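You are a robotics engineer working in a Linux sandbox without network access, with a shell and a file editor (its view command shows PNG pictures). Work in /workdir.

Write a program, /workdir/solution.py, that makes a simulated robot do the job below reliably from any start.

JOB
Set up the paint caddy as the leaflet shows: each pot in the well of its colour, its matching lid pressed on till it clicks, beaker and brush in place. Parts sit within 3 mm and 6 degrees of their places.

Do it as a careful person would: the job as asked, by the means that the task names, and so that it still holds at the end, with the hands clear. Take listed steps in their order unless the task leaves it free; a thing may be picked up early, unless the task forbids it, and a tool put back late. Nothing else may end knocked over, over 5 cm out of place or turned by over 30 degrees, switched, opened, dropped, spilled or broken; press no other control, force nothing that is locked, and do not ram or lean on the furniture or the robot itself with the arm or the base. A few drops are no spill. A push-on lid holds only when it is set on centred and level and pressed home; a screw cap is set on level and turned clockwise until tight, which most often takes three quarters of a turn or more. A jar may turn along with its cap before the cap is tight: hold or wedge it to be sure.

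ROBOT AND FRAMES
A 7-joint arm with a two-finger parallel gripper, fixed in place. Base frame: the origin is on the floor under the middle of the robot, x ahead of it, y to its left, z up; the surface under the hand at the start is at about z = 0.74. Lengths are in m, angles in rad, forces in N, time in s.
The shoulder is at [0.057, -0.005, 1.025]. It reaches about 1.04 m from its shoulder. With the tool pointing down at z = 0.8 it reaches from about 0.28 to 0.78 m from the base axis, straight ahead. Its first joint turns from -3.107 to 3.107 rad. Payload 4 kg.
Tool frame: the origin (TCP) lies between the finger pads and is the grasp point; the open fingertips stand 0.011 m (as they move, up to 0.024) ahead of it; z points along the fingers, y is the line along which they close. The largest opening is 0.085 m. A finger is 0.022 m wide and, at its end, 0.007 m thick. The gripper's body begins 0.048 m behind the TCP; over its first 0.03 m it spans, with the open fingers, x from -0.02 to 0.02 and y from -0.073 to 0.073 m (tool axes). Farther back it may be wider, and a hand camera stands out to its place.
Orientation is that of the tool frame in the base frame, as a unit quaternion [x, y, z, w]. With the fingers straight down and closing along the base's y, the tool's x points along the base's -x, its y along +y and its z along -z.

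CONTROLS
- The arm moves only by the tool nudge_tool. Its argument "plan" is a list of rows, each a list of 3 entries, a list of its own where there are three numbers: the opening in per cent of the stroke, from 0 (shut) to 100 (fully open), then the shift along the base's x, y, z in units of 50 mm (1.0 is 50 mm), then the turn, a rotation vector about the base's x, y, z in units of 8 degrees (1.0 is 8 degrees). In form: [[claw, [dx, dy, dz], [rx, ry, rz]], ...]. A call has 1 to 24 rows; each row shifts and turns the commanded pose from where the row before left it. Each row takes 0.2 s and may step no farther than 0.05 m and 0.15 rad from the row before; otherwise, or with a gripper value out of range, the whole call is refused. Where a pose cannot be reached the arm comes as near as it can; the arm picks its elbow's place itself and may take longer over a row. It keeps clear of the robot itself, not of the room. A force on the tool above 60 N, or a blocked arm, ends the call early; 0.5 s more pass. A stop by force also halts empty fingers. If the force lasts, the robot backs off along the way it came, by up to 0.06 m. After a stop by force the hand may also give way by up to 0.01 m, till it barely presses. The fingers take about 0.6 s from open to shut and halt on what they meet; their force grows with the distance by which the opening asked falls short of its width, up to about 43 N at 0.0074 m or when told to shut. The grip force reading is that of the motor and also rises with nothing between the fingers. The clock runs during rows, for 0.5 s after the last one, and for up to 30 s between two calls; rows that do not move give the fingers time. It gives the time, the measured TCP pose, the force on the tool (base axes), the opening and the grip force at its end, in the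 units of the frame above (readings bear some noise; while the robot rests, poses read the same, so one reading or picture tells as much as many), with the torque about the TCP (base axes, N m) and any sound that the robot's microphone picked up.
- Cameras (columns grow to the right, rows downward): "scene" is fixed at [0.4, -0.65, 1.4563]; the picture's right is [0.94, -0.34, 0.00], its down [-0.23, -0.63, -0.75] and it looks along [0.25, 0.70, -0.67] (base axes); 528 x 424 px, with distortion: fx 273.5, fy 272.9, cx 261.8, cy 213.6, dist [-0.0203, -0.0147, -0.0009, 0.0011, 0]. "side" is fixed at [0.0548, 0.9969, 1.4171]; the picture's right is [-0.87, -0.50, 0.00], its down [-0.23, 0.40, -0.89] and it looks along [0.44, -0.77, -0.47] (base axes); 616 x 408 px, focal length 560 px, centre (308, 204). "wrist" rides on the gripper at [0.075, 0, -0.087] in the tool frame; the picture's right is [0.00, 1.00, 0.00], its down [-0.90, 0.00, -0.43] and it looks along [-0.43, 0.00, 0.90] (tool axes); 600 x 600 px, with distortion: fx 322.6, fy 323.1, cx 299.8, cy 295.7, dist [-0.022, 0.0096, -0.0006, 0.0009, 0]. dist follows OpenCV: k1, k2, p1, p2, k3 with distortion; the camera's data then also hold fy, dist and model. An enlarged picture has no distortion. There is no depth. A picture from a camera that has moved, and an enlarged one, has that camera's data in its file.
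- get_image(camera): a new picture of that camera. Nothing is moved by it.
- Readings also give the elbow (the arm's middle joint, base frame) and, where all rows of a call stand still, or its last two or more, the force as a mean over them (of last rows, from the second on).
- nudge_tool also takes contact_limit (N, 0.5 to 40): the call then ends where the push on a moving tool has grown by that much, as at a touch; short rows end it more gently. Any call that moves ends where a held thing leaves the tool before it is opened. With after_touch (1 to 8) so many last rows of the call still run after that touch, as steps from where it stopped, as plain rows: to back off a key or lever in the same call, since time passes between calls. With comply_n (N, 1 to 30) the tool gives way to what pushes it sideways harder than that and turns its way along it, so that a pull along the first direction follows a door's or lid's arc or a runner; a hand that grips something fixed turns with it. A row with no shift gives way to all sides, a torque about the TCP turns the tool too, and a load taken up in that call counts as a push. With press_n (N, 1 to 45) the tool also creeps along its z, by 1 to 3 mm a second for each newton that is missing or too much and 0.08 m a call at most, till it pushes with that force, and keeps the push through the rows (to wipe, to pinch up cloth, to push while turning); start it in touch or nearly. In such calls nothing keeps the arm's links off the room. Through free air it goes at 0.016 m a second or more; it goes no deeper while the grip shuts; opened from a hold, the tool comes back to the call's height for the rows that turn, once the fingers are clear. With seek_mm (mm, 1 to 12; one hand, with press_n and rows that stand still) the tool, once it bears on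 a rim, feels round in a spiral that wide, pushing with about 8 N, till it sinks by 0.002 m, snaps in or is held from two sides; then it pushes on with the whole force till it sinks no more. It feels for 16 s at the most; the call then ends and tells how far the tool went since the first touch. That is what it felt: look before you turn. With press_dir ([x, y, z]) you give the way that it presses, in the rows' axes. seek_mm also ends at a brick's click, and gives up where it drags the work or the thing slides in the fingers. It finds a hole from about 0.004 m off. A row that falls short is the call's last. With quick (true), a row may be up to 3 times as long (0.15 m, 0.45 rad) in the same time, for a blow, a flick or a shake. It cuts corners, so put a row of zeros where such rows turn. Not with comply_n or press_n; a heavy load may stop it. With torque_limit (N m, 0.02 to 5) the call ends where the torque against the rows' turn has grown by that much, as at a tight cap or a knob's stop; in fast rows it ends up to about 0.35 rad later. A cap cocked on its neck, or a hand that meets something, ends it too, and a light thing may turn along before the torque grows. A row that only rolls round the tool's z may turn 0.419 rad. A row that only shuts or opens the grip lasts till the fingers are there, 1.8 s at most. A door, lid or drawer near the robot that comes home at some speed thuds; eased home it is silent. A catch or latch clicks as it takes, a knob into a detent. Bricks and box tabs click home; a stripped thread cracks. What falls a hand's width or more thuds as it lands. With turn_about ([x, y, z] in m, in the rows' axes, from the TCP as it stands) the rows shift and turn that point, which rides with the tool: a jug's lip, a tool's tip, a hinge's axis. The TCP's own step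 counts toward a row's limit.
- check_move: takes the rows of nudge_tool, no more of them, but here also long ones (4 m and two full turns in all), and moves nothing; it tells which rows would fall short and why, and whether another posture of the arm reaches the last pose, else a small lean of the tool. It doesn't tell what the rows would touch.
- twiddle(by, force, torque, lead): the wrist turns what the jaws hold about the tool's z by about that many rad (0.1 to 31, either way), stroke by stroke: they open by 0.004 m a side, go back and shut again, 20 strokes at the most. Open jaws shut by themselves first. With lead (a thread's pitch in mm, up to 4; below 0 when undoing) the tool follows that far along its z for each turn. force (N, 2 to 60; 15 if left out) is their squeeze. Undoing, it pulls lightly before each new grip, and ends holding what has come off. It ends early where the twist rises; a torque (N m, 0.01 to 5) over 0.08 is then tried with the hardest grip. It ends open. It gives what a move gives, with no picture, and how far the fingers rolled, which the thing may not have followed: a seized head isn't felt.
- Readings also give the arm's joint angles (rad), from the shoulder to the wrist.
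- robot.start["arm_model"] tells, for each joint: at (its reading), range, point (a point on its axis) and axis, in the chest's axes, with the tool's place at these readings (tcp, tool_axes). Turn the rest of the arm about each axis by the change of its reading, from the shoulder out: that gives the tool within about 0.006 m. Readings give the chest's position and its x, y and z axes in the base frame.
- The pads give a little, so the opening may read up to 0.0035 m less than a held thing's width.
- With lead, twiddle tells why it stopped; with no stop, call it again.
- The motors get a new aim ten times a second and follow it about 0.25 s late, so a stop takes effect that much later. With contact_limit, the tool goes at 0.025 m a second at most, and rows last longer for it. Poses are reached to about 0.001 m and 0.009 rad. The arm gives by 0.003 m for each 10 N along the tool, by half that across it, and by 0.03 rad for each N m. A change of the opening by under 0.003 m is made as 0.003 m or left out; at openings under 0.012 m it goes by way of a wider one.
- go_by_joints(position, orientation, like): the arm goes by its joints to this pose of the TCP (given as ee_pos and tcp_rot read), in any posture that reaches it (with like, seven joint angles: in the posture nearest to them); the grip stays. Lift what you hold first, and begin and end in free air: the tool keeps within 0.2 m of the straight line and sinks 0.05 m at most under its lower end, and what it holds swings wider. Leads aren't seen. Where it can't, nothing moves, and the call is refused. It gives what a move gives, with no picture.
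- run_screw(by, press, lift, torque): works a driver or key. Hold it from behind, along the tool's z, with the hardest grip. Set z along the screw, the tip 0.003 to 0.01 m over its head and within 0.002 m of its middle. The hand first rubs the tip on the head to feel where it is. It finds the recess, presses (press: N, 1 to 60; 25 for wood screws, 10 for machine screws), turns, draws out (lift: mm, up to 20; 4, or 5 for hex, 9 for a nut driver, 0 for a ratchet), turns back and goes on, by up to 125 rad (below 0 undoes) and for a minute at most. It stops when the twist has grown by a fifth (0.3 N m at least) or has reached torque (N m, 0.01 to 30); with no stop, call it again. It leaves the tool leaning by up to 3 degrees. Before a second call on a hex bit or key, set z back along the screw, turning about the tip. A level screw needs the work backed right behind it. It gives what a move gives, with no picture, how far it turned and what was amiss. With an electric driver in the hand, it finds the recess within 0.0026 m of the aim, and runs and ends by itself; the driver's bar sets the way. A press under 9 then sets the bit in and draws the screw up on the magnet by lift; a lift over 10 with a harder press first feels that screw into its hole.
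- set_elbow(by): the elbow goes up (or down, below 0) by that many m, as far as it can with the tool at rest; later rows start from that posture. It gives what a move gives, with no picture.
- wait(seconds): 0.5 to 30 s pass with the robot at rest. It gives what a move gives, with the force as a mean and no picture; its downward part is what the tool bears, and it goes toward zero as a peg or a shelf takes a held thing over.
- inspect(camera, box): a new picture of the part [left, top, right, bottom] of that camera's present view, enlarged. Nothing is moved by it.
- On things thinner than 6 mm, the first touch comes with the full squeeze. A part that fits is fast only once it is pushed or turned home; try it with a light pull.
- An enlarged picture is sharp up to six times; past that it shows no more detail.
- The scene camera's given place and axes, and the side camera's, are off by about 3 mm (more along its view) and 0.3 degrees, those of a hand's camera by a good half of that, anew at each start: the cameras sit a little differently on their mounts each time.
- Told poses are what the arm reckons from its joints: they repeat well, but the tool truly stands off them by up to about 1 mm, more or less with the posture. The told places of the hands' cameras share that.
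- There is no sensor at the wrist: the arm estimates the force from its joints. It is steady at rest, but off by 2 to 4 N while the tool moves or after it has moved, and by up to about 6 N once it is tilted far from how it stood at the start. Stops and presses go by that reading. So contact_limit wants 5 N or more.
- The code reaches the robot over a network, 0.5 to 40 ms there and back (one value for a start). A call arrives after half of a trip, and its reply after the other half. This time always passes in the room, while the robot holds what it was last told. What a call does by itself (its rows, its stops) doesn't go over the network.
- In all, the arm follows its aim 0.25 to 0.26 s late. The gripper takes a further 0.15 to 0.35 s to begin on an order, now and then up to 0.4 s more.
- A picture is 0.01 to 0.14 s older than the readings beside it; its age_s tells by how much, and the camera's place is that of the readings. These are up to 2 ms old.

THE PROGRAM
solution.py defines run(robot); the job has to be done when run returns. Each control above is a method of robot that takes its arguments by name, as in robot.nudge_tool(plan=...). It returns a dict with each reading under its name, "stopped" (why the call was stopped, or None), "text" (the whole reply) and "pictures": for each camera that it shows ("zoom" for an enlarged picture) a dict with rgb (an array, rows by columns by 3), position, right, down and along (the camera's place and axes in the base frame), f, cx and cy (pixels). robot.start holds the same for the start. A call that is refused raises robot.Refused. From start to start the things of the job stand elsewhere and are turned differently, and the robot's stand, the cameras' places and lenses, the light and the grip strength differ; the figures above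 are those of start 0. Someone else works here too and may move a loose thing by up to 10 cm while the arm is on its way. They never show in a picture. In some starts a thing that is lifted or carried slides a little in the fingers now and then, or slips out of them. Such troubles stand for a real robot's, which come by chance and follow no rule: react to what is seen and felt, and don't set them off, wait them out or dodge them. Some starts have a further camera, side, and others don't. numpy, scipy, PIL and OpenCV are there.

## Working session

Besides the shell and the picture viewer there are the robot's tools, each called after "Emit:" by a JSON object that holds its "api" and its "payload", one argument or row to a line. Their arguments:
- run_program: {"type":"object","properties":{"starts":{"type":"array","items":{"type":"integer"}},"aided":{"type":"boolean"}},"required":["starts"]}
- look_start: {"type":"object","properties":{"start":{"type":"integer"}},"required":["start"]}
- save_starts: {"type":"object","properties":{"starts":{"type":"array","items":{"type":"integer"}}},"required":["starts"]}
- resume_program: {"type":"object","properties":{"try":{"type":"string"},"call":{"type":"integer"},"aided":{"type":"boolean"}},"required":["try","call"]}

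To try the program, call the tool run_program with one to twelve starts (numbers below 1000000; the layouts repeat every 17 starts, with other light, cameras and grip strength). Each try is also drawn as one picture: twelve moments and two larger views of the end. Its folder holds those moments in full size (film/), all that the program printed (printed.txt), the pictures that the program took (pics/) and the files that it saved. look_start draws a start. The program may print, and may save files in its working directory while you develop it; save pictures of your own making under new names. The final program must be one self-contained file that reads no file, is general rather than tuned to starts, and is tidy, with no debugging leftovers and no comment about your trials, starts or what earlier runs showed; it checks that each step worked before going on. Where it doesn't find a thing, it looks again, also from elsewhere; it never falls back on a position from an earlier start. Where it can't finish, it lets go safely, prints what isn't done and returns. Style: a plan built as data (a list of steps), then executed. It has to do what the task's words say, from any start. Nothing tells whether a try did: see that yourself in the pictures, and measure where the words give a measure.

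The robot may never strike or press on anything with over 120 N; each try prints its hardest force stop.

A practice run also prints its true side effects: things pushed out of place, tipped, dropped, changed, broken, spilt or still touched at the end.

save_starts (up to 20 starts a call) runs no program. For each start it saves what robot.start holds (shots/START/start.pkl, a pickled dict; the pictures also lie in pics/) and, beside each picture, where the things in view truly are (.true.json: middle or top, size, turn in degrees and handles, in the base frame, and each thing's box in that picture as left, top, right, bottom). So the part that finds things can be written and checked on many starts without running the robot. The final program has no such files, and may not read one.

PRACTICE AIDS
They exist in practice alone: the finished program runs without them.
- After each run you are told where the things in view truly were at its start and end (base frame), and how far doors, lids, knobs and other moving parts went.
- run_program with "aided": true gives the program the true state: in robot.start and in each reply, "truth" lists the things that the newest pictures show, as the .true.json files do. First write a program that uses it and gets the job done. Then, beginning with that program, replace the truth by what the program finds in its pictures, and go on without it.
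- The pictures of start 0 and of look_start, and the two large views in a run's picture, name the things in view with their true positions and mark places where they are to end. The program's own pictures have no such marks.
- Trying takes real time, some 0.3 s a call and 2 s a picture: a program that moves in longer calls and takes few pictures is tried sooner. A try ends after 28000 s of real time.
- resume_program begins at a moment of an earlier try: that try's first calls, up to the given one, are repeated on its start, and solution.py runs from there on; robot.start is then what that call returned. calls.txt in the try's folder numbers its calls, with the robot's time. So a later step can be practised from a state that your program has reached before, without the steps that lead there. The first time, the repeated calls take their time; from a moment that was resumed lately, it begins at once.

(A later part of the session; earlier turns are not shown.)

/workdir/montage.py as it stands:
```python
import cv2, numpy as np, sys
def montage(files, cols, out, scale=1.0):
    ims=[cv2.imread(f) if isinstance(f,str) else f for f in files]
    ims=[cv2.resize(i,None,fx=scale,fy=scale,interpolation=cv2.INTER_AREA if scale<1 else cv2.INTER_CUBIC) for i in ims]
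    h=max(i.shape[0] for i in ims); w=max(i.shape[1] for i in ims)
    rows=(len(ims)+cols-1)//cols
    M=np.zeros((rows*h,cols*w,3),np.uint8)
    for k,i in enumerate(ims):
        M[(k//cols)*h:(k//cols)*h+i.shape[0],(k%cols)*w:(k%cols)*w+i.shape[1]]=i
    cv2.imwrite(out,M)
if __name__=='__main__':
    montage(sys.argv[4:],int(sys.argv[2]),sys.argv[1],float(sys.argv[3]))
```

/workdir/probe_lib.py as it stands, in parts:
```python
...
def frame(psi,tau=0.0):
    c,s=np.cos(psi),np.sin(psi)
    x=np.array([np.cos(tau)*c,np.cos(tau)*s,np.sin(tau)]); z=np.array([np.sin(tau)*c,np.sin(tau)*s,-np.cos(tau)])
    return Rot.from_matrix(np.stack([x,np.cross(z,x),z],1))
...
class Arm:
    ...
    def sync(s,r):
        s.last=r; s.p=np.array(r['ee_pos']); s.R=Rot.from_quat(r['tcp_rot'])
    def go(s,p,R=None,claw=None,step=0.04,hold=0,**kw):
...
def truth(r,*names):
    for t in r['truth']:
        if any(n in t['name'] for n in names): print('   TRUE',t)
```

```bash
cd /workdir; cut -c1-330 runs/005_start13/printed.txt | sed 's/tcp_rot=[^]]*]//; s/ee_pos=//' ; python3 montage.py v/a.png 4 0.8 $(ls runs/005_start13/pics/*.png | grep -v 000_)
```

```text
time: 8.3
ee_pos: [0.5002, -0.0001, 0.9999]
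tcp_rot: [1.0, -0.003, -0.002, 0.001]
contact_force: [-0.6, -1.1, 1.1]
moment: [0.31, -0.38, 0.12]
gripper_width: 0.0851
gripper_force: 0.1
joint angles: [-0.086, 0.361, -0.117, 1.569, 0.045, 1.218, -0.045]
elbow: [0.2072, -0.0181, 1.419]
chest position: [-0.0, 0.0001, 1.0247]
chest axes: [[1.0, 0.0, 0.0], [0.0, 1.0, 0.0], [0.0, 0.0, 1.0]] 7.539482116699219
go [0.337 0.2   0.86 ] err [ 0.9 -0.3  0.3] [ 0.24 -0.08  0.19] time=11.2 [0.3379, 0.1997, 0.8603]  contact_force=[-0.5, -0.7, -0.3] gripper_width=0.0605 gripper_force=0.1
go [0.337 0.2   0.86 ] err [0.1 0.6 0.4] [ 0.24 -0.08  0.19] time=13.2 [0.3371, 0.2006, 0.8604]  contact_force=[-0.4, -1.7, -0.7] mean force=[-0.58, -0.85, -0.35] gripper_width=0.0598 gripper_force=0.1
go [0.3373 0.2    0.86  ] err [-0.2  0.5  0.4] [ 0.24 -0.08  0.19] time=14.0 [0.3371, 0.2005, 0.8604]  contact_force=[-0.4, -1.8, -0.6] gripper_width=0.0598 gripper_force=0.1
go [0.3376 0.2    0.86  ] err [ 0.1 -0.3  0.4] [ 0.24 -0.08  0.19] time=14.7 [0.3377, 0.1997, 0.8604]  contact_force=[-0.9, -1.5, -1.0] gripper_width=0.0598 gripper_force=0.1
go [0.3379 0.2    0.86  ] err [-0.4 -0.2  0.3] [ 0.24 -0.08  0.19] time=15.4 [0.3375, 0.1998, 0.8603]  contact_force=[-1.0, -1.4, -1.1] gripper_width=0.0598 gripper_force=0.1
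go [0.3379 0.2003 0.86  ] err [-0.3 -0.5  0.3] [ 0.24 -0.08  0.19] time=16.2 [0.3376, 0.1998, 0.8603]  contact_force=[-0.9, -1.4, -1.0] gripper_width=0.0598 gripper_force=0.0
go [0.3379 0.2006 0.86  ] err [-0.3 -0.8  0.3] [ 0.24 -0.08  0.19] time=16.9 [0.3376, 0.1998, 0.8603]  contact_force=[-1.0, -1.4, -1.0] gripper_width=0.0598 gripper_force=0.0
go [0.3379 0.2009 0.86  ] err [-0.3  0.6  0.4] [ 0.24 -0.08  0.19] time=17.6 [0.3376, 0.2015, 0.8604]  contact_force=[-1.1, -1.4, -0.3] gripper_width=0.0598 gripper_force=0.1
go [0.3376 0.2006 0.86  ] err [-0.   0.9  0.4] [ 0.24 -0.08  0.19] time=18.4 [0.3376, 0.2015, 0.8604]  contact_force=[-1.1, -1.5, -0.3] gripper_width=0.0598 gripper_force=0.1
go [0.3373 0.2003 0.86  ] err [-0.4  0.2  0.3] [ 0.24 -0.08  0.19] time=19.1 [0.3369, 0.2005, 0.8603]  contact_force=[-1.0, -0.3, 0.1] gripper_width=0.0598 gripper_force=0.1
go [0.337 0.2   0.86 ] err [0.  0.6 0.3] [ 0.24 -0.08  0.19] time=19.9 [0.337, 0.2006, 0.8603]  contact_force=[-1.0, -0.2, 0.0] gripper_width=0.0598 gripper_force=0.0
go [0.337 0.2   0.783] err [-0.7  0.5  0.3] [ 0.24 -0.08  0.19] time=20.8 [0.3363, 0.2005, 0.7833]  contact_force=[-1.0, -1.1, 1.5] gripper_width=0.0605 gripper_force=0.0
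go [0.337 0.2   0.783] err [-1.2  0.   0.1] [ 0.24 -0.08  0.19] time=22.7 [0.3358, 0.2, 0.7831]  contact_force=[-0.5, -1.1, 1.2] mean force=[-0.6, -1.04, 1.23] gripper_width=0.0381 gripper_force=27.0
go [0.337 0.2   0.868] err [-0.4 -0.2  0. ] [ 0.24 -0.08  0.19] time=24.8 [0.3366, 0.1998, 0.868]  contact_force=[-1.5, -1.0, -2.0] gripper_width=0.0381 gripper_force=26.5
go [0.615 0.051 0.868] err [-0.9  0.9 -0.1] [ 0.11 -0.11  0.46] time=27.6 [0.6141, 0.0519, 0.8679]  contact_force=[-1.7, -0.6, -1.5] gripper_width=0.0381 gripper_force=26.7
go [0.615 0.051 0.825] err [-0.8  0.9  0.1] [ 0.11 -0.23  0.46] time=28.6 [0.6142, 0.0519, 0.8251]  contact_force=[-0.7, -0.6, -0.3] gripper_width=0.0381 gripper_force=26.8
   TRUE {'name': 'paprika paint pot', 'centre': [0.615, 0.051, 0.805], 'size': [0.038, 0.038, 0.046], 'yaw': -153.0, 'tilt': 0, 'foot_top_z': [0.782, 0.828]}
go [0.615 0.051 0.793] err [-0.8  0.5  4. ] [ 0.11 -0.11  0.46] stopped=stopped in row 7: the force on the tool changed by as much as was asked; the commanded pose now lies on the row's line, as far along as the tool got time=31.2 [0.6142, 0.0515, 0.797]  contact_force=[-1.3, -1.4, 0.6] 
time: 31.2
ee_pos: [0.6142, 0.0515, 0.797]
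tcp_rot: [1.0, 0.004, 0.001, -0.001]
contact_force: [-1.3, -1.4, 0.6]
moment: [0.25, -0.13, 0.37]
gripper_width: 0.0381
gripper_force: 26.9
joint angles: [0.014, 0.846, -0.138, 1.415, 0.131, 0.885, -0.18]
elbow: [0.375, -0.0009, 1.304]
joints allow a turn about the tool's z of: [3.665, -3.84]
chest position: [-0.0, 0.0001, 1.0247]
chest axes: [[1.0, 0.0, 0.0], [0.0, 1.0, 0.0], [0.0, 0.0, 1.0]]
stopped in row 7: the force on the tool changed by as much as was asked; the commanded pose now lies on the row's line, as far along as the tool got
   TRUE {'name': 'paprika paint pot', 'centre': [0.615, 0.051, 0.777], 'size': [0.038, 0.038, 0.046], 'yaw': -153.0, 'tilt': 0, 'foot_top_z': [0.754, 0.8]}
go [0.6142 0.0515 0.797 ] err [0. 0. 0.] [0. 0. 0.] time=32.4 [0.6142, 0.0515, 0.797]  contact_force=[-1.0, -1.5, 0.3] mean force=[-1.1, -1.46, 0.39] gripper_width=0.0497 gripper_force=0.0
go [0.6142 0.0515 0.857 ] err [ 0.6 -0.7 -1.2] [ 0.   -0.11 -0.  ] time=34.1 [0.6148, 0.0508, 0.8558]  contact_force=[0.9, -0.7, 0.2] gripper_width=0.0497 gripper_force=0.0
   TRUE {'name': 'paprika paint pot', 'centre': [0.615, 0.051, 0.777], 'size': [0.038, 0.038, 0.046], 'yaw': -153.0, 'tilt': 0, 'foot_top_z': [0.754, 0.8]}
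go [ 0.525 -0.192  0.86 ] err [ 0.  -0.4 -1.3] [-0.05 -0.34 -0.06] time=36.0 [0.525, -0.1924, 0.8587]  contact_force=[-0.4, -0.2, -0.5] gripper_width=0.0556 gripper_force=0.0
go [ 0.525 -0.192  0.8  ] err [ 0.6 -0.5 -1.1] [-0.03 -0.23 -0.06] time=37.0 [0.5256, -0.1925, 0.7989]  contact_force=[-0.3, -1.3, -0.3] gripper_width=0.0556 gripper_force=0.0
go [ 0.525 -0.192  0.764] err [ 0.8 -1.3 -0.5] [-0.05 -0.34 -0.06] time=38.5 [0.5258, -0.1933, 0.7635]  contact_force=[-1.4, -2.2, 0.2] gripper_width=0.0556 gripper_force=0.0
go [ 0.525 -0.192  0.764] err [ 0.9 -1.4 -0.5] [-0.05 -0.34 -0.06] time=40.1 [0.5259, -0.1934, 0.7635]  contact_force=[-1.4, -2.2, 0.1] mean force=[-1.44, -2.24, 0.18] gripper_width=0.0395 gripper_force=26.6
go [ 0.525 -0.192  0.849] err [ 1.  -0.5 -1.4] [-0.05 -0.34 -0.06] time=42.2 [0.526, -0.1925, 0.8476]  contact_force=[-0.6, -1.3, -0.6] gripper_width=0.0395 gripper_force=26.4
go [0.615 0.051 0.85 ] err [ 0.7  0.1 -1.7] [ 0.   -0.34 -0.23] time=44.2 [0.6157, 0.0511, 0.8483]  contact_force=[-2.0, -2.6, -0.2] gripper_width=0.0395 gripper_force=27.1
go [0.615 0.051 0.832] err [ 1.3 -0.5 -1.4] [-0.11 -0.34 -0.23] time=45.0 [0.6163, 0.0505, 0.8306]  contact_force=[-2.0, -0.2, -0.7] gripper_width=0.0395 gripper_force=26.9
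   TRUE {'name': 'paprika paint pot', 'centre': [0.615, 0.051, 0.777], 'size': [0.038, 0.038, 0.046], 'yaw': -153.0, 'tilt': 0, 'foot_top_z': [0.754, 0.8]}
   TRUE {'name': 'paprika pot lid', 'centre': [0.615, 0.05, 0.814], 'size': [0.04, 0.04, 0.014], 'yaw': -174.0, 'tilt': 0, 'foot_top_z': [0.807, 0.821]}
go [0.615 0.051 0.826] err [ 0.6 -0.9 -2. ] [-0.11 -0.34 -0.23] time=46.2 [0.6156, 0.0501, 0.824]  contact_force=[-1.7, -0.3, -1.3] mean force=[-1.61, -0.19, -1.39] gripper_width=0.0395 gripper_force=26.4
go [0.615 0.051 0.825] err [ 0.8 -0.9 -1.8] [-0.11 -0.34 -0.23] time=47.3 [0.6158, 0.0501, 0.8232]  contact_force=[-1.9, -0.9, -0.7] mean force=[-1.96, -0.9, -0.85] gripper_width=0.0395 gripper_force=26.6
go [0.615 0.051 0.824] err [ 1.  -0.9 -1.8] [-0.11 -0.34 -0.23] time=48.5 [0.616, 0.0501, 0.8222]  contact_force=[-1.7, -0.7, 0.1] mean force=[-1.75, -0.71, 0.08] gripper_width=0.0395 gripper_force=27.0
go [0.615 0.051 0.823] err [ 1.  -0.7 -1. ] [ 0.   -0.34 -0.23] time=49.6 [0.616, 0.0503, 0.822]  contact_force=[-2.1, -0.5, 1.7] mean force=[-2.07, -0.6, 1.49] gripper_width=0.0395 gripper_force=26.8
go [0.615 0.051 0.822] err [ 1.  -0.4 -0.3] [ 0.   -0.34 -0.11] time=50.7 [0.616, 0.0506, 0.8217]  contact_force=[-2.2, -0.5, 3.4] mean force=[-2.2, -0.45, 3.42] gripper_width=0.0395 gripper_force=26.4
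go [0.615 0.051 0.821] err [ 0.9 -0.4 -2.2] [-0.11 -0.34 -0.23] time=52.0 [0.6159, 0.0506, 0.8188]  contact_force=[-0.7, -1.7, 0.0] mean force=[-0.94, -1.31, 0.38] gripper_width=0.0395 gripper_force=26.9
go [0.615 0.051 0.82 ] err [ 0.9 -0.5 -2.1] [-0.11 -0.34 -0.23] time=53.1 [0.6159, 0.0505, 0.8179]  contact_force=[-0.7, -1.7, 0.1] mean force=[-0.66, -1.76, 0.11] gripper_width=0.0395 gripper_force=26.9
go [0.615 0.051 0.819] err [ 0.8 -0.5 -2.1] [-0.11 -0.34 -0.23] time=54.3 [0.6158, 0.0505, 0.8169]  contact_force=[-1.0, -2.4, 0.4] mean force=[-0.94, -2.29, 0.36] gripper_width=0.0395 gripper_force=26.8
go [0.615 0.051 0.818] err [ 1.  -0.5 -2. ] [-0.11 -0.34 -0.23] time=55.4 [0.616, 0.0505, 0.816]  contact_force=[-0.5, -2.5, 0.7] mean force=[-0.71, -2.47, 0.64] gripper_width=0.0395 gripper_force=26.5
go [0.615 0.051 0.817] err [ 1.  -0.5 -1. ] [-0.11 -0.34 -0.23] time=56.6 [0.616, 0.0505, 0.816]  contact_force=[-0.9, -2.5, 2.6] mean force=[-0.82, -2.55, 2.11] gripper_width=0.0395 gripper_force=27.1
go [0.615 0.051 0.816] err [ 1.1 -0.5 -0.1] [-0.11 -0.34 -0.23] time=57.7 [0.6161, 0.0505, 0.8159]  contact_force=[-1.2, -2.7, 4.3] mean force=[-1.21, -2.61, 4.13] gripper_width=0.0395 gripper_force=26.5
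go [0.615 0.051 0.815] err [ 1.3 -0.4  0.9] [-0.11 -0.34 -0.23] time=58.8 [0.6163, 0.0506, 0.8159]  contact_force=[-1.8, -2.6, 5.8] mean force=[-1.73, -2.65, 5.75] gripper_width=0.0395 gripper_force=27.1
go [0.615 0.051 0.814] err [ 1.3 -0.5  1.9] [ 0.   -0.34 -0.11] time=60.0 [0.6163, 0.0505, 0.8159]  contact_force=[-1.2, -2.0, 7.2] mean force=[-1.3, -2.1, 7.14] gripper_width=0.0395 gripper_force=26.8
go [0.615 0.051 0.813] err [ 1.4 -0.5  2.9] [ 0.   -0.34 -0.11] time=61.1 [0.6164, 0.0505, 0.8159]  contact_force=[-1.1, -2.1, 7.1] mean force=[-1.15, -2.07, 7.11] gripper_width=0.0395 gripper_force=26.7
go [0.615 0.051 0.812] err [ 1.4 -0.5  3.8] [ 0.   -0.34 -0.11] time=62.2 [0.6164, 0.0505, 0.8158]  contact_force=[-1.6, -2.2, 8.7] mean force=[-1.65, -2.1, 8.67] gripper_width=0.0395 gripper_force=26.6
go [0.615 0.051 0.811] err [ 1.7 -0.3  4.9] [ 0.   -0.46 -0.11] time=63.4 [0.6167, 0.0507, 0.8159]  contact_force=[-2.1, -2.1, 10.3] mean force=[-2.16, -2.14, 10.26] gripper_width=0.0395 gripper_force=26.7
go [0.615 0.051 0.81 ] err [ 1.8 -0.3  5.9] [ 0.   -0.46 -0.11] time=64.5 [0.6168, 0.0507, 0.8159]  contact_force=[-2.7, -2.3, 11.9] mean force=[-2.72, -2.19, 11.86] gripper_width=0.0395 gripper_force=26.6
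go [0.615 0.051 0.809] err [ 1.9 -0.1  6.8] [-0.11 -0.57 -0.23] time=65.6 [0.6169, 0.0509, 0.8158]  contact_force=[-2.2, -2.8, 13.1] mean force=[-2.22, -2.87, 13.27] gripper_width=0.0395 gripper_force=26.5
go [0.615 0.051 0.808] err [ 2.2 -0.   7.8] [-0.11 -0.57 -0.23] time=66.8 [0.6172, 0.051, 0.8158]  contact_force=[-2.6, -3.0, 14.8] mean force=[-2.73, -3.0, 14.77] gripper_width=0.0395 gripper_force=26.3
go [0.615 0.051 0.807] err [2.4 0.1 8.6] [-0.11 -0.69 -0.23] time=67.9 [0.6174, 0.0511, 0.8156]  contact_force=[-3.3, -3.0, 16.1] mean force=[-3.3, -3.1, 16.15] gripper_width=0.0395 gripper_force=27.5
go [0.615 0.051 0.806] err [2.5 0.1 8.5] [-0.11 -0.8  -0.23] time=69.0 [0.6175, 0.0511, 0.8145]  contact_force=[-2.6, -2.4, 16.1] mean force=[-2.72, -2.46, 16.24] gripper_width=0.0395 gripper_force=27.2
go [0.615 0.051 0.805] err [ 2.6 -0.1  8.7] [ 0.   -0.8  -0.23] time=70.2 [0.6176, 0.0509, 0.8137]  contact_force=[-2.8, -2.3, 15.3] mean force=[-2.85, -2.27, 15.6] gripper_width=0.0395 gripper_force=26.2
   TRUE {'name': 'paprika paint pot', 'centre': [0.616, 0.051, 0.777], 'size': [0.038, 0.038, 0.046], 'yaw': -153.0, 'tilt': 0, 'foot_top_z': [0.754, 0.8]}
   TRUE {'name': 'paprika pot lid', 'centre': [0.616, 0.051, 0.799], 'size': [0.04, 0.04, 0.014], 'yaw': -172.0, 'tilt': 0, 'foot_top_z': [0.792, 0.806]}
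go [0.615 0.051 0.813] err [ 2.1 -0.3  0.8] [-0.11 -0.57 -0.11] time=71.0 [0.6171, 0.0507, 0.8138]  contact_force=[0.1, -1.8, 4.8] gripper_width=0.0395 gripper_force=25.5
go [0.615 0.051 0.813] err [ 2.1 -0.3  0.8] [-0.11 -0.57 -0.11] time=72.6 [0.6171, 0.0507, 0.8138]  contact_force=[-0.9, -2.2, -0.2] mean force=[-0.87, -2.22, 0.09] gripper_width=0.0514 gripper_force=0.0
go [0.615 0.051 0.873] err [ 0.9 -0.9 -1.2] [ 0.   -0.23 -0.23] time=73.5 [0.6159, 0.0501, 0.8718]  contact_force=[-1.7, -1.2, 0.7] gripper_width=0.0514 gripper_force=0.1
   TRUE {'name': 'paprika paint pot', 'centre': [0.616, 0.051, 0.777], 'size': [0.038, 0.038, 0.046], 'yaw': -153.0, 'tilt': 0, 'foot_top_z': [0.754, 0.8]}
   TRUE {'name': 'paprika pot lid', 'centre': [0.616, 0.05, 0.8], 'size': [0.04, 0.04, 0.014], 'yaw': -172.0, 'tilt': 0, 'foot_top_z': [0.793, 0.806]}
```

View /workdir/v/a.png

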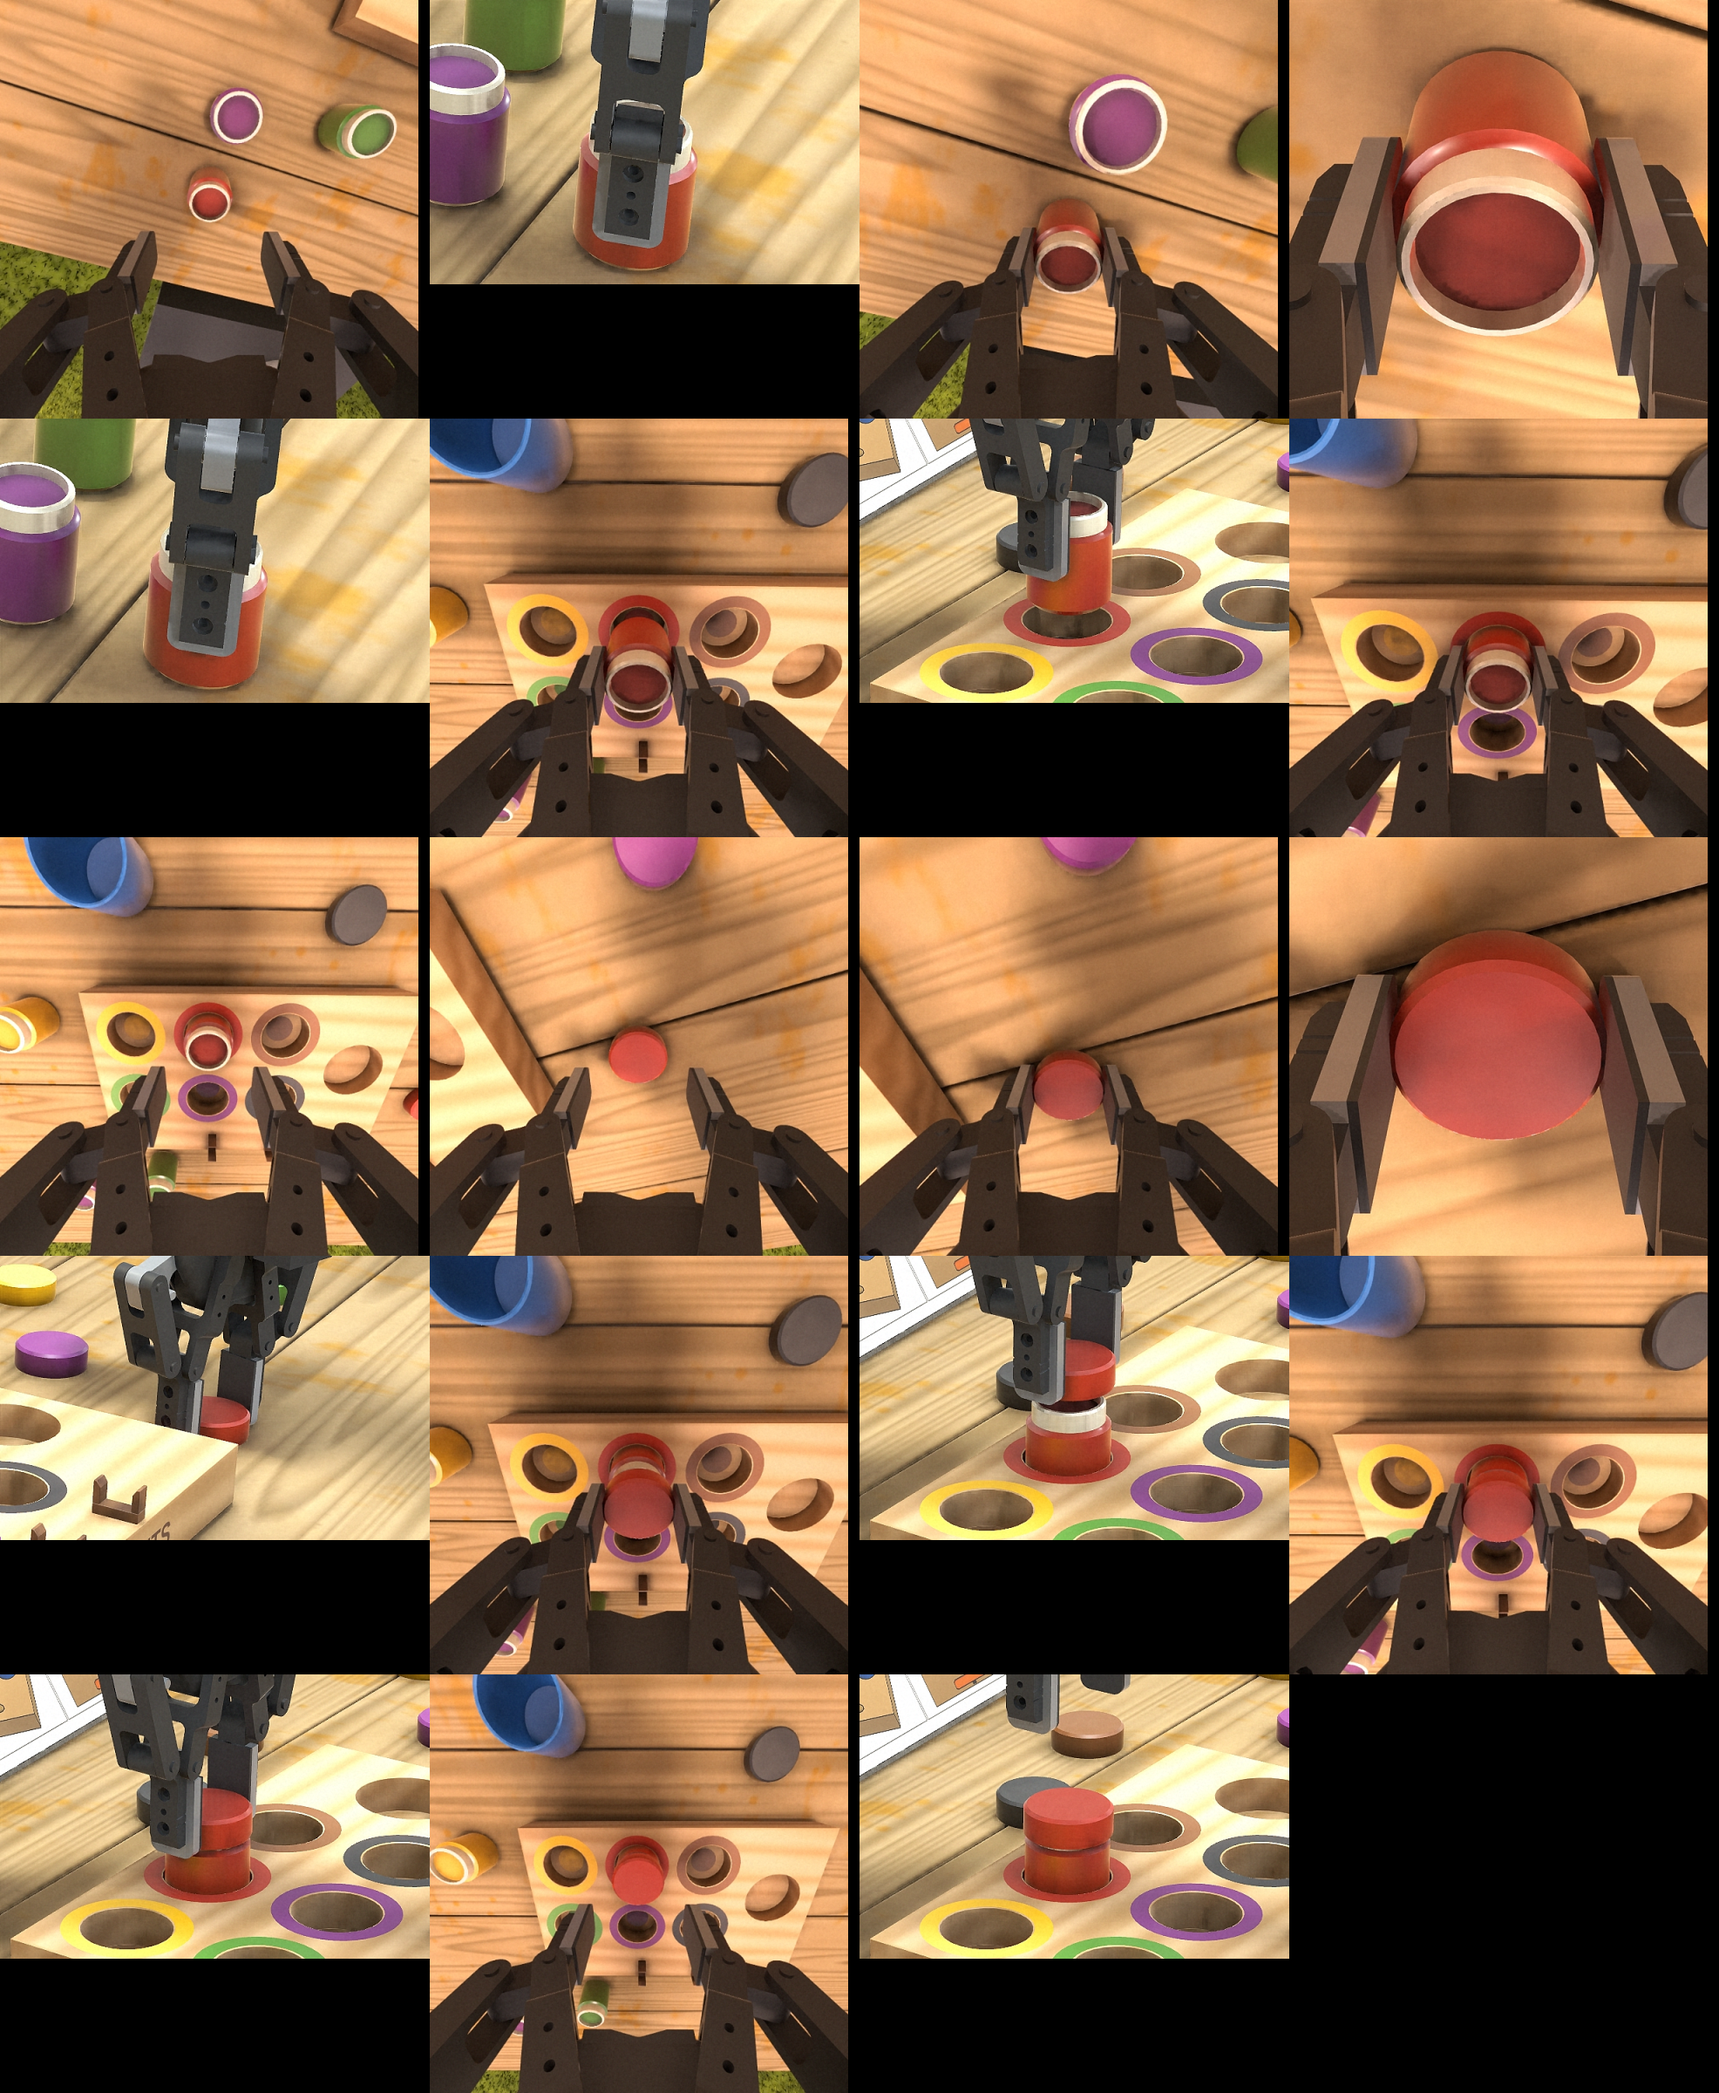

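```bash
cd /workdir; tail -32 runs/005_start13/calls.txt | tr '\n' ';'
cat probe_lib.py > solution.py; cat >> solution.py <<'E'
def run(robot):
    a=Arm(robot); a.claw=0
    W=np.array([0.565+0.05,0.016+0.035])
    a.p=np.array([W[0],W[1],0.810])
    for k in range(22):
        r=a.go(a.p-[0,0,0.001],hold=2)
        if 'click' in r['text']: print(r['text'])
        if abs(r['contact_force'][2])>32: break
    r=robot.inspect(camera='side',box=[250,150,400,260]); truth(r,'paprika')
    a.go([W[0],W[1],0.813])
    a.go([W[0],W[1],0.816])
    a.go(a.p,claw=60)
    a.go(a.p+[0,0,0.06])
    r=robot.get_image(camera='wrist'); truth(r,'paprika')
    print([t for t in r['truth'] if 'paprika' in t['name']])
E
```

```text
40 45.0 s nudge_tool;41 45.0 s get_image;42 45.1 s inspect;43 46.2 s nudge_tool;44 47.3 s nudge_tool;45 48.5 s nudge_tool;46 49.6 s nudge_tool;47 50.7 s nudge_tool;48 52.0 s nudge_tool;49 53.1 s nudge_tool;50 54.3 s nudge_tool;51 55.4 s nudge_tool;52 56.6 s nudge_tool;53 57.7 s nudge_tool;54 58.8 s nudge_tool;55 60.0 s nudge_tool;56 61.1 s nudge_tool;57 62.2 s nudge_tool;58 63.4 s nudge_tool;59 64.5 s nudge_tool;60 65.6 s nudge_tool;61 66.8 s nudge_tool;62 67.9 s nudge_tool;63 69.0 s nudge_tool;64 70.2 s nudge_tool;65 70.2 s get_image;66 70.3 s inspect;67 71.0 s nudge_tool;68 72.6 s nudge_tool;69 73.5 s nudge_tool;70 73.5 s get_image;71 73.6 s inspect;
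```

Emit:
{"api": "resume_program", "payload": {
  "try": "005_start13",
  "call": 59,
  "aided": true
}}

```text
start 13: the program ran to its end; ended at 93 s after 28 calls; force stops 0; side effects: none; picture: runs/006_start13/film.png
truly, at the start (base frame, m): paint caddy middle [0.565, 0.016, 0.764], turned -90.0 degrees; turmeric paint pot middle [0.62, 0.211, 0.763], turned -7.0 degrees; paprika paint pot middle [0.337, 0.2, 0.763], turned -136.0 degrees; cinnamon paint pot middle [0.503, 0.383, 0.763], turned 142.0 degrees; spinach paint pot middle [0.422, 0.108, 0.763], turned 173.0 degrees; beetroot paint pot middle [0.403, 0.201, 0.763], turned 99.0 degrees; charcoal paint pot middle [0.748, 0.419, 0.763], turned -103.0 degrees; water beaker middle [0.728, 0.118, 0.771], turned 127.0 degrees; chubby paintbrush middle [0.741, 0.269, 0.747], turned 130.0 degrees; turmeric pot lid middle [0.702, -0.328, 0.747], turned -31.0 degrees; paprika pot lid middle [0.525, -0.192, 0.747], turned 169.0 degrees; cinnamon pot lid middle [0.734, -0.156, 0.747], turned -28.0 degrees; spinach pot lid middle [0.584, -0.408, 0.747], turned -21.0 degrees; beetroot pot lid middle [0.635, -0.234, 0.747], turned -136.0 degrees; charcoal pot lid middle [0.705, -0.06, 0.747], turned -160.0 degrees; leaflet middle [0.899, -0.041, 0.873], turned -86.0 degrees
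truly, at the end (base frame, m): paint caddy middle [0.565, 0.016, 0.764], turned -90.0 degrees; turmeric paint pot middle [0.62, 0.211, 0.763], turned -7.0 degrees; paprika paint pot middle [0.614, 0.052, 0.777], turned -145.0 degrees; cinnamon paint pot middle [0.503, 0.383, 0.763], turned 142.0 degrees; spinach paint pot middle [0.422, 0.108, 0.763], turned 173.0 degrees; beetroot paint pot middle [0.403, 0.201, 0.763], turned 99.0 degrees; charcoal paint pot middle [0.748, 0.419, 0.763], turned -103.0 degrees; water beaker middle [0.728, 0.118, 0.771], turned 127.0 degrees; chubby paintbrush middle [0.741, 0.269, 0.747], turned 130.0 degrees; turmeric pot lid middle [0.702, -0.328, 0.747], turned -31.0 degrees; paprika pot lid middle [0.614, 0.052, 0.798], turned -162.0 degrees; cinnamon pot lid middle [0.734, -0.156, 0.747], turned -28.0 degrees; spinach pot lid middle [0.584, -0.408, 0.747], turned -21.0 degrees; beetroot pot lid middle [0.635, -0.234, 0.747], turned -136.0 degrees; charcoal pot lid middle [0.705, -0.06, 0.747], turned -160.0 degrees; leaflet middle [0.899, -0.041, 0.873], turned -86.0 degrees
 [ 4.3  0.4 14.3] [-0.   -0.69 -0.11] time=87.2 ee_pos=[0.6193, 0.0514, 0.8043] tcp_rot=[1.0, -0.002, 0.01, 0.0] contact_force=[-4.3, -1.9, 25.7] mean force=[-4.29, -1.96, 25.94] gripper_width=0.0388 gripper_force=24.6
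go [0.615 0.051 0.789] err [ 4.4  0.5 14.5] [-0.   -0.69 -0.11] time=88.3 ee_pos=[0.6194, 0.0515, 0.8035] tcp_rot=[1.0, -0.002, 0.01, 0.0] contact_force=[-4.4, -2.3, 26.0] mean force=[-4.51, -2.3, 26.14] gripper_width=0.0388 gripper_force=24.3
go [0.615 0.051 0.788] err [ 4.7  0.4 14.2] [-0.   -0.69 -0.11] time=89.5 ee_pos=[0.6197, 0.0514, 0.8022] tcp_rot=[1.0, -0.002, 0.01, 0.0] contact_force=[-4.2, -2.1, 25.9] mean force=[-4.34, -2.08, 26.11] gripper_width=0.0388 gripper_force=24.5
   TRUE {'name': 'paprika paint pot', 'centre': [0.617, 0.051, 0.777], 'size': [0.038, 0.038, 0.046], 'yaw': -150.0, 'tilt': 0, 'foot_top_z': [0.754, 0.8]}
   TRUE {'name': 'paprika pot lid', 'centre': [0.617, 0.051, 0.798], 'size': [0.04, 0.04, 0.014], 'yaw': -167.0, 'tilt': 0, 'foot_top_z': [0.791, 0.805]}
go [0.615 0.051 0.813] err [ 1.5 -0.  -2.1] [0.11 0.23 0.  ] time=90.3 ee_pos=[0.6165, 0.051, 0.8109] tcp_rot=[1.0, -0.001, 0.002, -0.001] contact_force=[1.0, -0.1, -1.6] gripper_width=0.0388 gripper_force=24.5
go [0.615 0.051 0.816] err [ 1.1 -0.  -3.4] [0.23 0.23 0.  ] time=91.0 ee_pos=[0.6161, 0.051, 0.8126] tcp_rot=[1.0, -0.001, 0.002, -0.002] contact_force=[1.7, 0.4, -3.3] gripper_width=0.0388 gripper_force=24.6
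go [0.615 0.051 0.816] err [ 0.9 -0.1 -1.9] [-0.11  0.23 -0.  ] time=92.1 ee_pos=[0.6159, 0.0509, 0.8141] tcp_rot=[1.0, -0.001, 0.002, 0.001] contact_force=[-0.2, -0.9, 0.0] mean force=[0.56, -0.21, -1.43] gripper_width=0.0508 gripper_force=0.1
go [0.615 0.051 0.876] err [ 0.9 -0.7 -2.1] [0.   0.11 0.  ] time=93.1 ee_pos=[0.6159, 0.0503, 0.8739] tcp_rot=[1.0, -0.001, 0.003, 0.0] contact_force=[-1.6, -0.7, -0.9] gripper_width=0.0508 gripper_force=0.1
   TRUE {'name': 'paprika paint pot', 'centre': [0.614, 0.052, 0.777], 'size': [0.038, 0.038, 0.046], 'yaw': -145.0, 'tilt': 0, 'foot_top_z': [0.754, 0.8]}
   TRUE {'name': 'paprika pot lid', 'centre': [0.614, 0.052, 0.798], 'size': [0.04, 0.04, 0.014], 'yaw': -162.0, 'tilt': 0, 'foot_top_z': [0.792, 0.805]}
[{'name': 'paprika paint pot', 'centre': [0.614, 0.052, 0.777], 'size': [0.038, 0.038, 0.046], 'yaw': -145.0, 'tilt': 0, 'foot_top_z': [0.754, 0.8]}, {'name': 'paprika pot lid', 'centre': [0.614, 0.052, 0.798], 'size': [0.04, 0.04, 0.014], 'yaw': -162.0, 'tilt': 0, 'foot_top_z': [0.792, 0.805]}]
```

```bash
cd /workdir; cut -c1-330 runs/006_start13/printed.txt | sed 's/tcp_rot=[^]]*]//; s/ee_pos=//; s/contact_force=[^]]*]//' | head -42;  python3 montage.py v/a.png 2 1 $(ls runs/006_start13/pics/*.png | tail -2)
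```

```text
go [0.615 0.051 0.809] err [ 1.7 -0.1  6.8] [-0.11 -0.11 -0.12] time=65.6 [0.6167, 0.0509, 0.8158]   mean force=[-2.22, -2.87, 13.27] gripper_width=0.0395 gripper_force=26.5
go [0.615 0.051 0.808] err [ 2.  -0.   7.8] [-0.11 -0.11 -0.12] time=66.8 [0.617, 0.051, 0.8158]   mean force=[-2.73, -3.0, 14.77] gripper_width=0.0395 gripper_force=27.1
go [0.615 0.051 0.807] err [ 2.3 -0.1  8.4] [-0.11 -0.23 -0.12] time=67.9 [0.6173, 0.0509, 0.8154]   mean force=[-3.3, -3.1, 16.15] gripper_width=0.0395 gripper_force=26.7
go [0.615 0.051 0.806] err [2.4 0.2 8.6] [-0.11 -0.34 -0.12] time=69.0 [0.6174, 0.0512, 0.8146]   mean force=[-2.72, -2.46, 16.24] gripper_width=0.0395 gripper_force=26.9
go [0.615 0.051 0.805] err [2.7 0.1 8.7] [ 0.   -0.34 -0.11] time=70.2 [0.6177, 0.0511, 0.8137]   mean force=[-2.84, -2.27, 15.59] gripper_width=0.0395 gripper_force=26.7
go [0.615 0.051 0.804] err [ 2.9 -0.   8.9] [-0.11 -0.34 -0.12] time=71.3 [0.6179, 0.051, 0.8129]   mean force=[-3.08, -2.1, 15.76] gripper_width=0.0395 gripper_force=25.9
go [0.615 0.051 0.803] err [2.9 0.1 9.9] [-0.11 -0.34 -0.12] time=72.4 [0.6179, 0.0511, 0.8129]   mean force=[-3.63, -2.12, 17.04] gripper_width=0.0395 gripper_force=26.1
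go [0.615 0.051 0.802] err [ 2.4  0.1 10.1] [-0.11 -0.23 -0.  ] time=73.6 [0.6174, 0.0511, 0.8121]   mean force=[-4.17, -2.21, 18.15] gripper_width=0.0395 gripper_force=26.0 heard=snap
go [0.615 0.051 0.801] err [ 2.4  0.2 11. ] [-0.11 -0.34 -0.  ] time=74.7 [0.6174, 0.0512, 0.812]   mean force=[-4.0, -2.31, 19.34] gripper_width=0.0395 gripper_force=25.6
go [0.615 0.051 0.8  ] err [ 2.5  0.2 12. ] [-0.11 -0.34 -0.12] time=75.8 [0.6175, 0.0512, 0.812]   mean force=[-4.51, -2.38, 20.9] gripper_width=0.0395 gripper_force=25.9
go [0.615 0.051 0.799] err [ 2.6  0.3 13. ] [-0.11 -0.34 -0.12] time=77.0 [0.6176, 0.0513, 0.812]   mean force=[-5.16, -2.49, 22.52] gripper_width=0.0395 gripper_force=26.1
go [0.615 0.051 0.798] err [ 2.9  0.4 13.1] [-0.11 -0.46 -0.12] time=78.1 [0.6179, 0.0514, 0.8111]   mean force=[-5.74, -2.56, 23.57] gripper_width=0.0392 gripper_force=25.7
go [0.615 0.051 0.797] err [ 3.3  0.5 13.7] [-0.11 -0.46 -0.12] time=79.2 [0.6183, 0.0515, 0.8107]   mean force=[-6.08, -2.63, 24.59] gripper_width=0.0392 gripper_force=25.8
go [0.615 0.051 0.796] err [ 3.4  0.3 14. ] [-0.11 -0.46 -0.12] time=80.4 [0.6184, 0.0513, 0.81]   mean force=[-6.11, -2.63, 24.71] gripper_width=0.0392 gripper_force=25.6
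go [0.615 0.051 0.795] err [ 3.5  0.3 14.5] [-0.   -0.57 -0.11] time=81.5 [0.6185, 0.0513, 0.8095]   mean force=[-4.82, -1.62, 24.71] gripper_width=0.0392 gripper_force=25.2
go [0.615 0.051 0.794] err [ 3.5  0.3 14.4] [-0.   -0.57 -0.11] time=82.7 [0.6185, 0.0513, 0.8084]   mean force=[-4.79, -1.43, 25.41] gripper_width=0.0392 gripper_force=25.6
go [0.615 0.051 0.793] err [ 4.   0.3 14.4] [-0.   -0.57 -0.11] time=83.8 [0.619, 0.0513, 0.8074]   mean force=[-4.88, -1.37, 25.57] gripper_width=0.0392 gripper_force=25.6
go [0.615 0.051 0.792] err [ 4.   0.4 14.5] [-0.   -0.57 -0.11] time=84.9 [0.619, 0.0514, 0.8065]   mean force=[-4.95, -1.27, 25.55] gripper_width=0.0388 gripper_force=24.9
go [0.615 0.051 0.791] err [ 4.   0.4 14.3] [-0.   -0.69 -0.11] time=86.0 [0.619, 0.0514, 0.8053]   mean force=[-4.34, -1.88, 25.42] gripper_width=0.0388 gripper_force=24.9
go [0.615 0.051 0.79 ] err [ 4.3  0.4 14.3] [-0.   -0.69 -0.11] time=87.2 [0.6193, 0.0514, 0.8043]   mean force=[-4.29, -1.96, 25.94] gripper_width=0.0388 gripper_force=24.6
go [0.615 0.051 0.789] err [ 4.4  0.5 14.5] [-0.   -0.69 -0.11] time=88.3 [0.6194, 0.0515, 0.8035]   mean force=[-4.51, -2.3, 26.14] gripper_width=0.0388 gripper_force=24.3
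go [0.615 0.051 0.788] err [ 4.7  0.4 14.2] [-0.   -0.69 -0.11] time=89.5 [0.6197, 0.0514, 0.8022]   mean force=[-4.34, -2.08, 26.11] gripper_width=0.0388 gripper_force=24.5
   TRUE {'name': 'paprika paint pot', 'centre': [0.617, 0.051, 0.777], 'size': [0.038, 0.038, 0.046], 'yaw': -150.0, 'tilt': 0, 'foot_top_z': [0.754, 0.8]}
   TRUE {'name': 'paprika pot lid', 'centre': [0.617, 0.051, 0.798], 'size': [0.04, 0.04, 0.014], 'yaw': -167.0, 'tilt': 0, 'foot_top_z': [0.791, 0.805]}
go [0.615 0.051 0.813] err [ 1.5 -0.  -2.1] [0.11 0.23 0.  ] time=90.3 [0.6165, 0.051, 0.8109]   gripper_width=0.0388 gripper_force=24.5
go [0.615 0.051 0.816] err [ 1.1 -0.  -3.4] [0.23 0.23 0.  ] time=91.0 [0.6161, 0.051, 0.8126]   gripper_width=0.0388 gripper_force=24.6
go [0.615 0.051 0.816] err [ 0.9 -0.1 -1.9] [-0.11  0.23 -0.  ] time=92.1 [0.6159, 0.0509, 0.8141]   mean force=[0.56, -0.21, -1.43] gripper_width=0.0508 gripper_force=0.1
go [0.615 0.051 0.876] err [ 0.9 -0.7 -2.1] [0.   0.11 0.  ] time=93.1 [0.6159, 0.0503, 0.8739]   gripper_width=0.0508 gripper_force=0.1
   TRUE {'name': 'paprika paint pot', 'centre': [0.614, 0.052, 0.777], 'size': [0.038, 0.038, 0.046], 'yaw': -145.0, 'tilt': 0, 'foot_top_z': [0.754, 0.8]}
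   TRUE {'name': 'paprika pot lid', 'centre': [0.614, 0.052, 0.798], 'size': [0.04, 0.04, 0.014], 'yaw': -162.0, 'tilt': 0, 'foot_top_z': [0.792, 0.805]}
[{'name': 'paprika paint pot', 'centre': [0.614, 0.052, 0.777], 'size': [0.038, 0.038, 0.046], 'yaw': -145.0, 'tilt': 0, 'foot_top_z': [0.754, 0.8]}, {'name': 'paprika pot lid', 'centre': [0.614, 0.052, 0.798], 'size': [0.04, 0.04, 0.014], 'yaw': -162.0, 'tilt': 0, 'foot_top_z': [0.792, 0.805]}]
```

View /workdir/v/a.png

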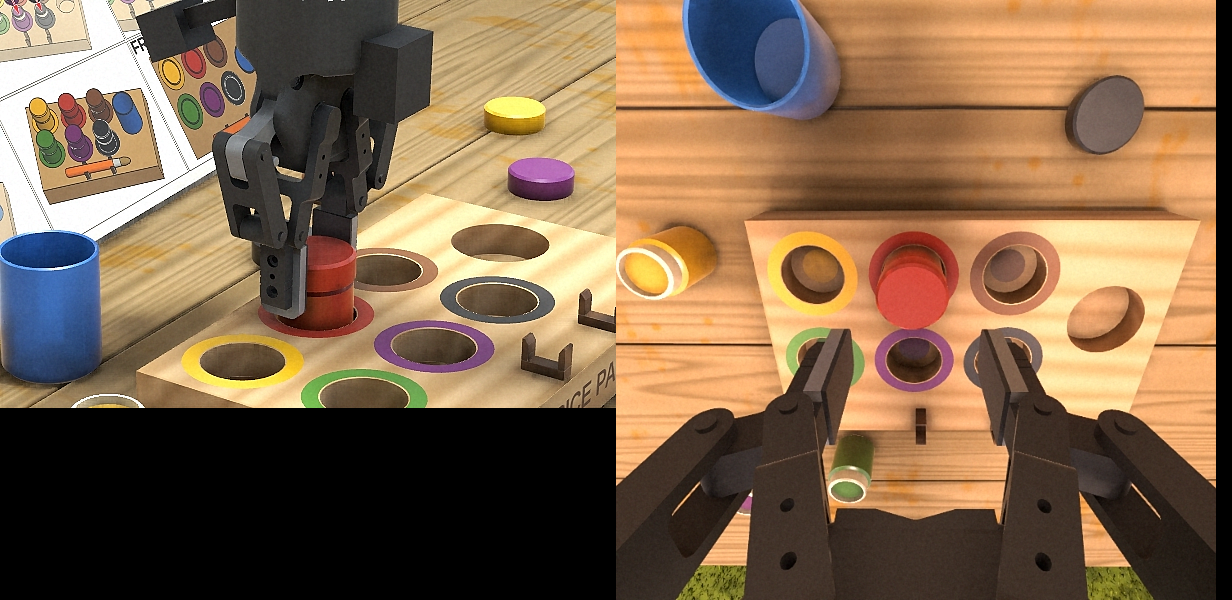

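```bash
cd /workdir; cat probe_lib.py > solution.py; cat >> solution.py <<'E'
def run(robot):
    a=Arm(robot)
    p=robot.start['ee_pos']
    azs=np.radians([-75,-45,-15,15,45,75])
    if p[1]>0: azs=azs[::-1]
    tau=np.radians(27)
    T={t['name']:t for t in robot.start['truth']}
    for k,az in enumerate(azs):
        P=np.array([0.06+0.45*np.cos(az),0.45*np.sin(az),1.13])
        if k==0:
            r=robot.go_by_joints(position=list(P),orientation=list(frame(az,tau).as_quat()),like=[az,0.0,0,1.6,0,1.0,0]); print(r['text']); a.sync(r)
        else:
            r=a.go(P,frame(az,tau),100,hold=1); print(r['joint angles'])
        r=robot.get_image(camera='wrist')
        T.update({t['name']:t for t in r['truth']})
    c=np.array(T['paint caddy']['centre']); az=np.arctan2(c[1],c[0]-0.06)
    a.go([0.06+0.45*np.cos(az/2+azs[-1]/2),0.45*np.sin(az/2+azs[-1]/2),1.1],frame(az/2+azs[-1]/2,0.3))
    for dpsi in (0,-1.4,0,1.4):
        R=frame(az+dpsi,0.15); M=R.as_matrix()
        cam=M@[0.075,0,-0.087]; d=M@[-0.2,0,0.98]
        P=np.array([c[0],c[1],0.772])-d*0.25-cam
        r=a.go(P,R,hold=1); print(r['joint angles'])
        r=robot.get_image(camera='wrist')
    json.dump(T,open('truth.json','w'))
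E
```

```text
(no output)
```

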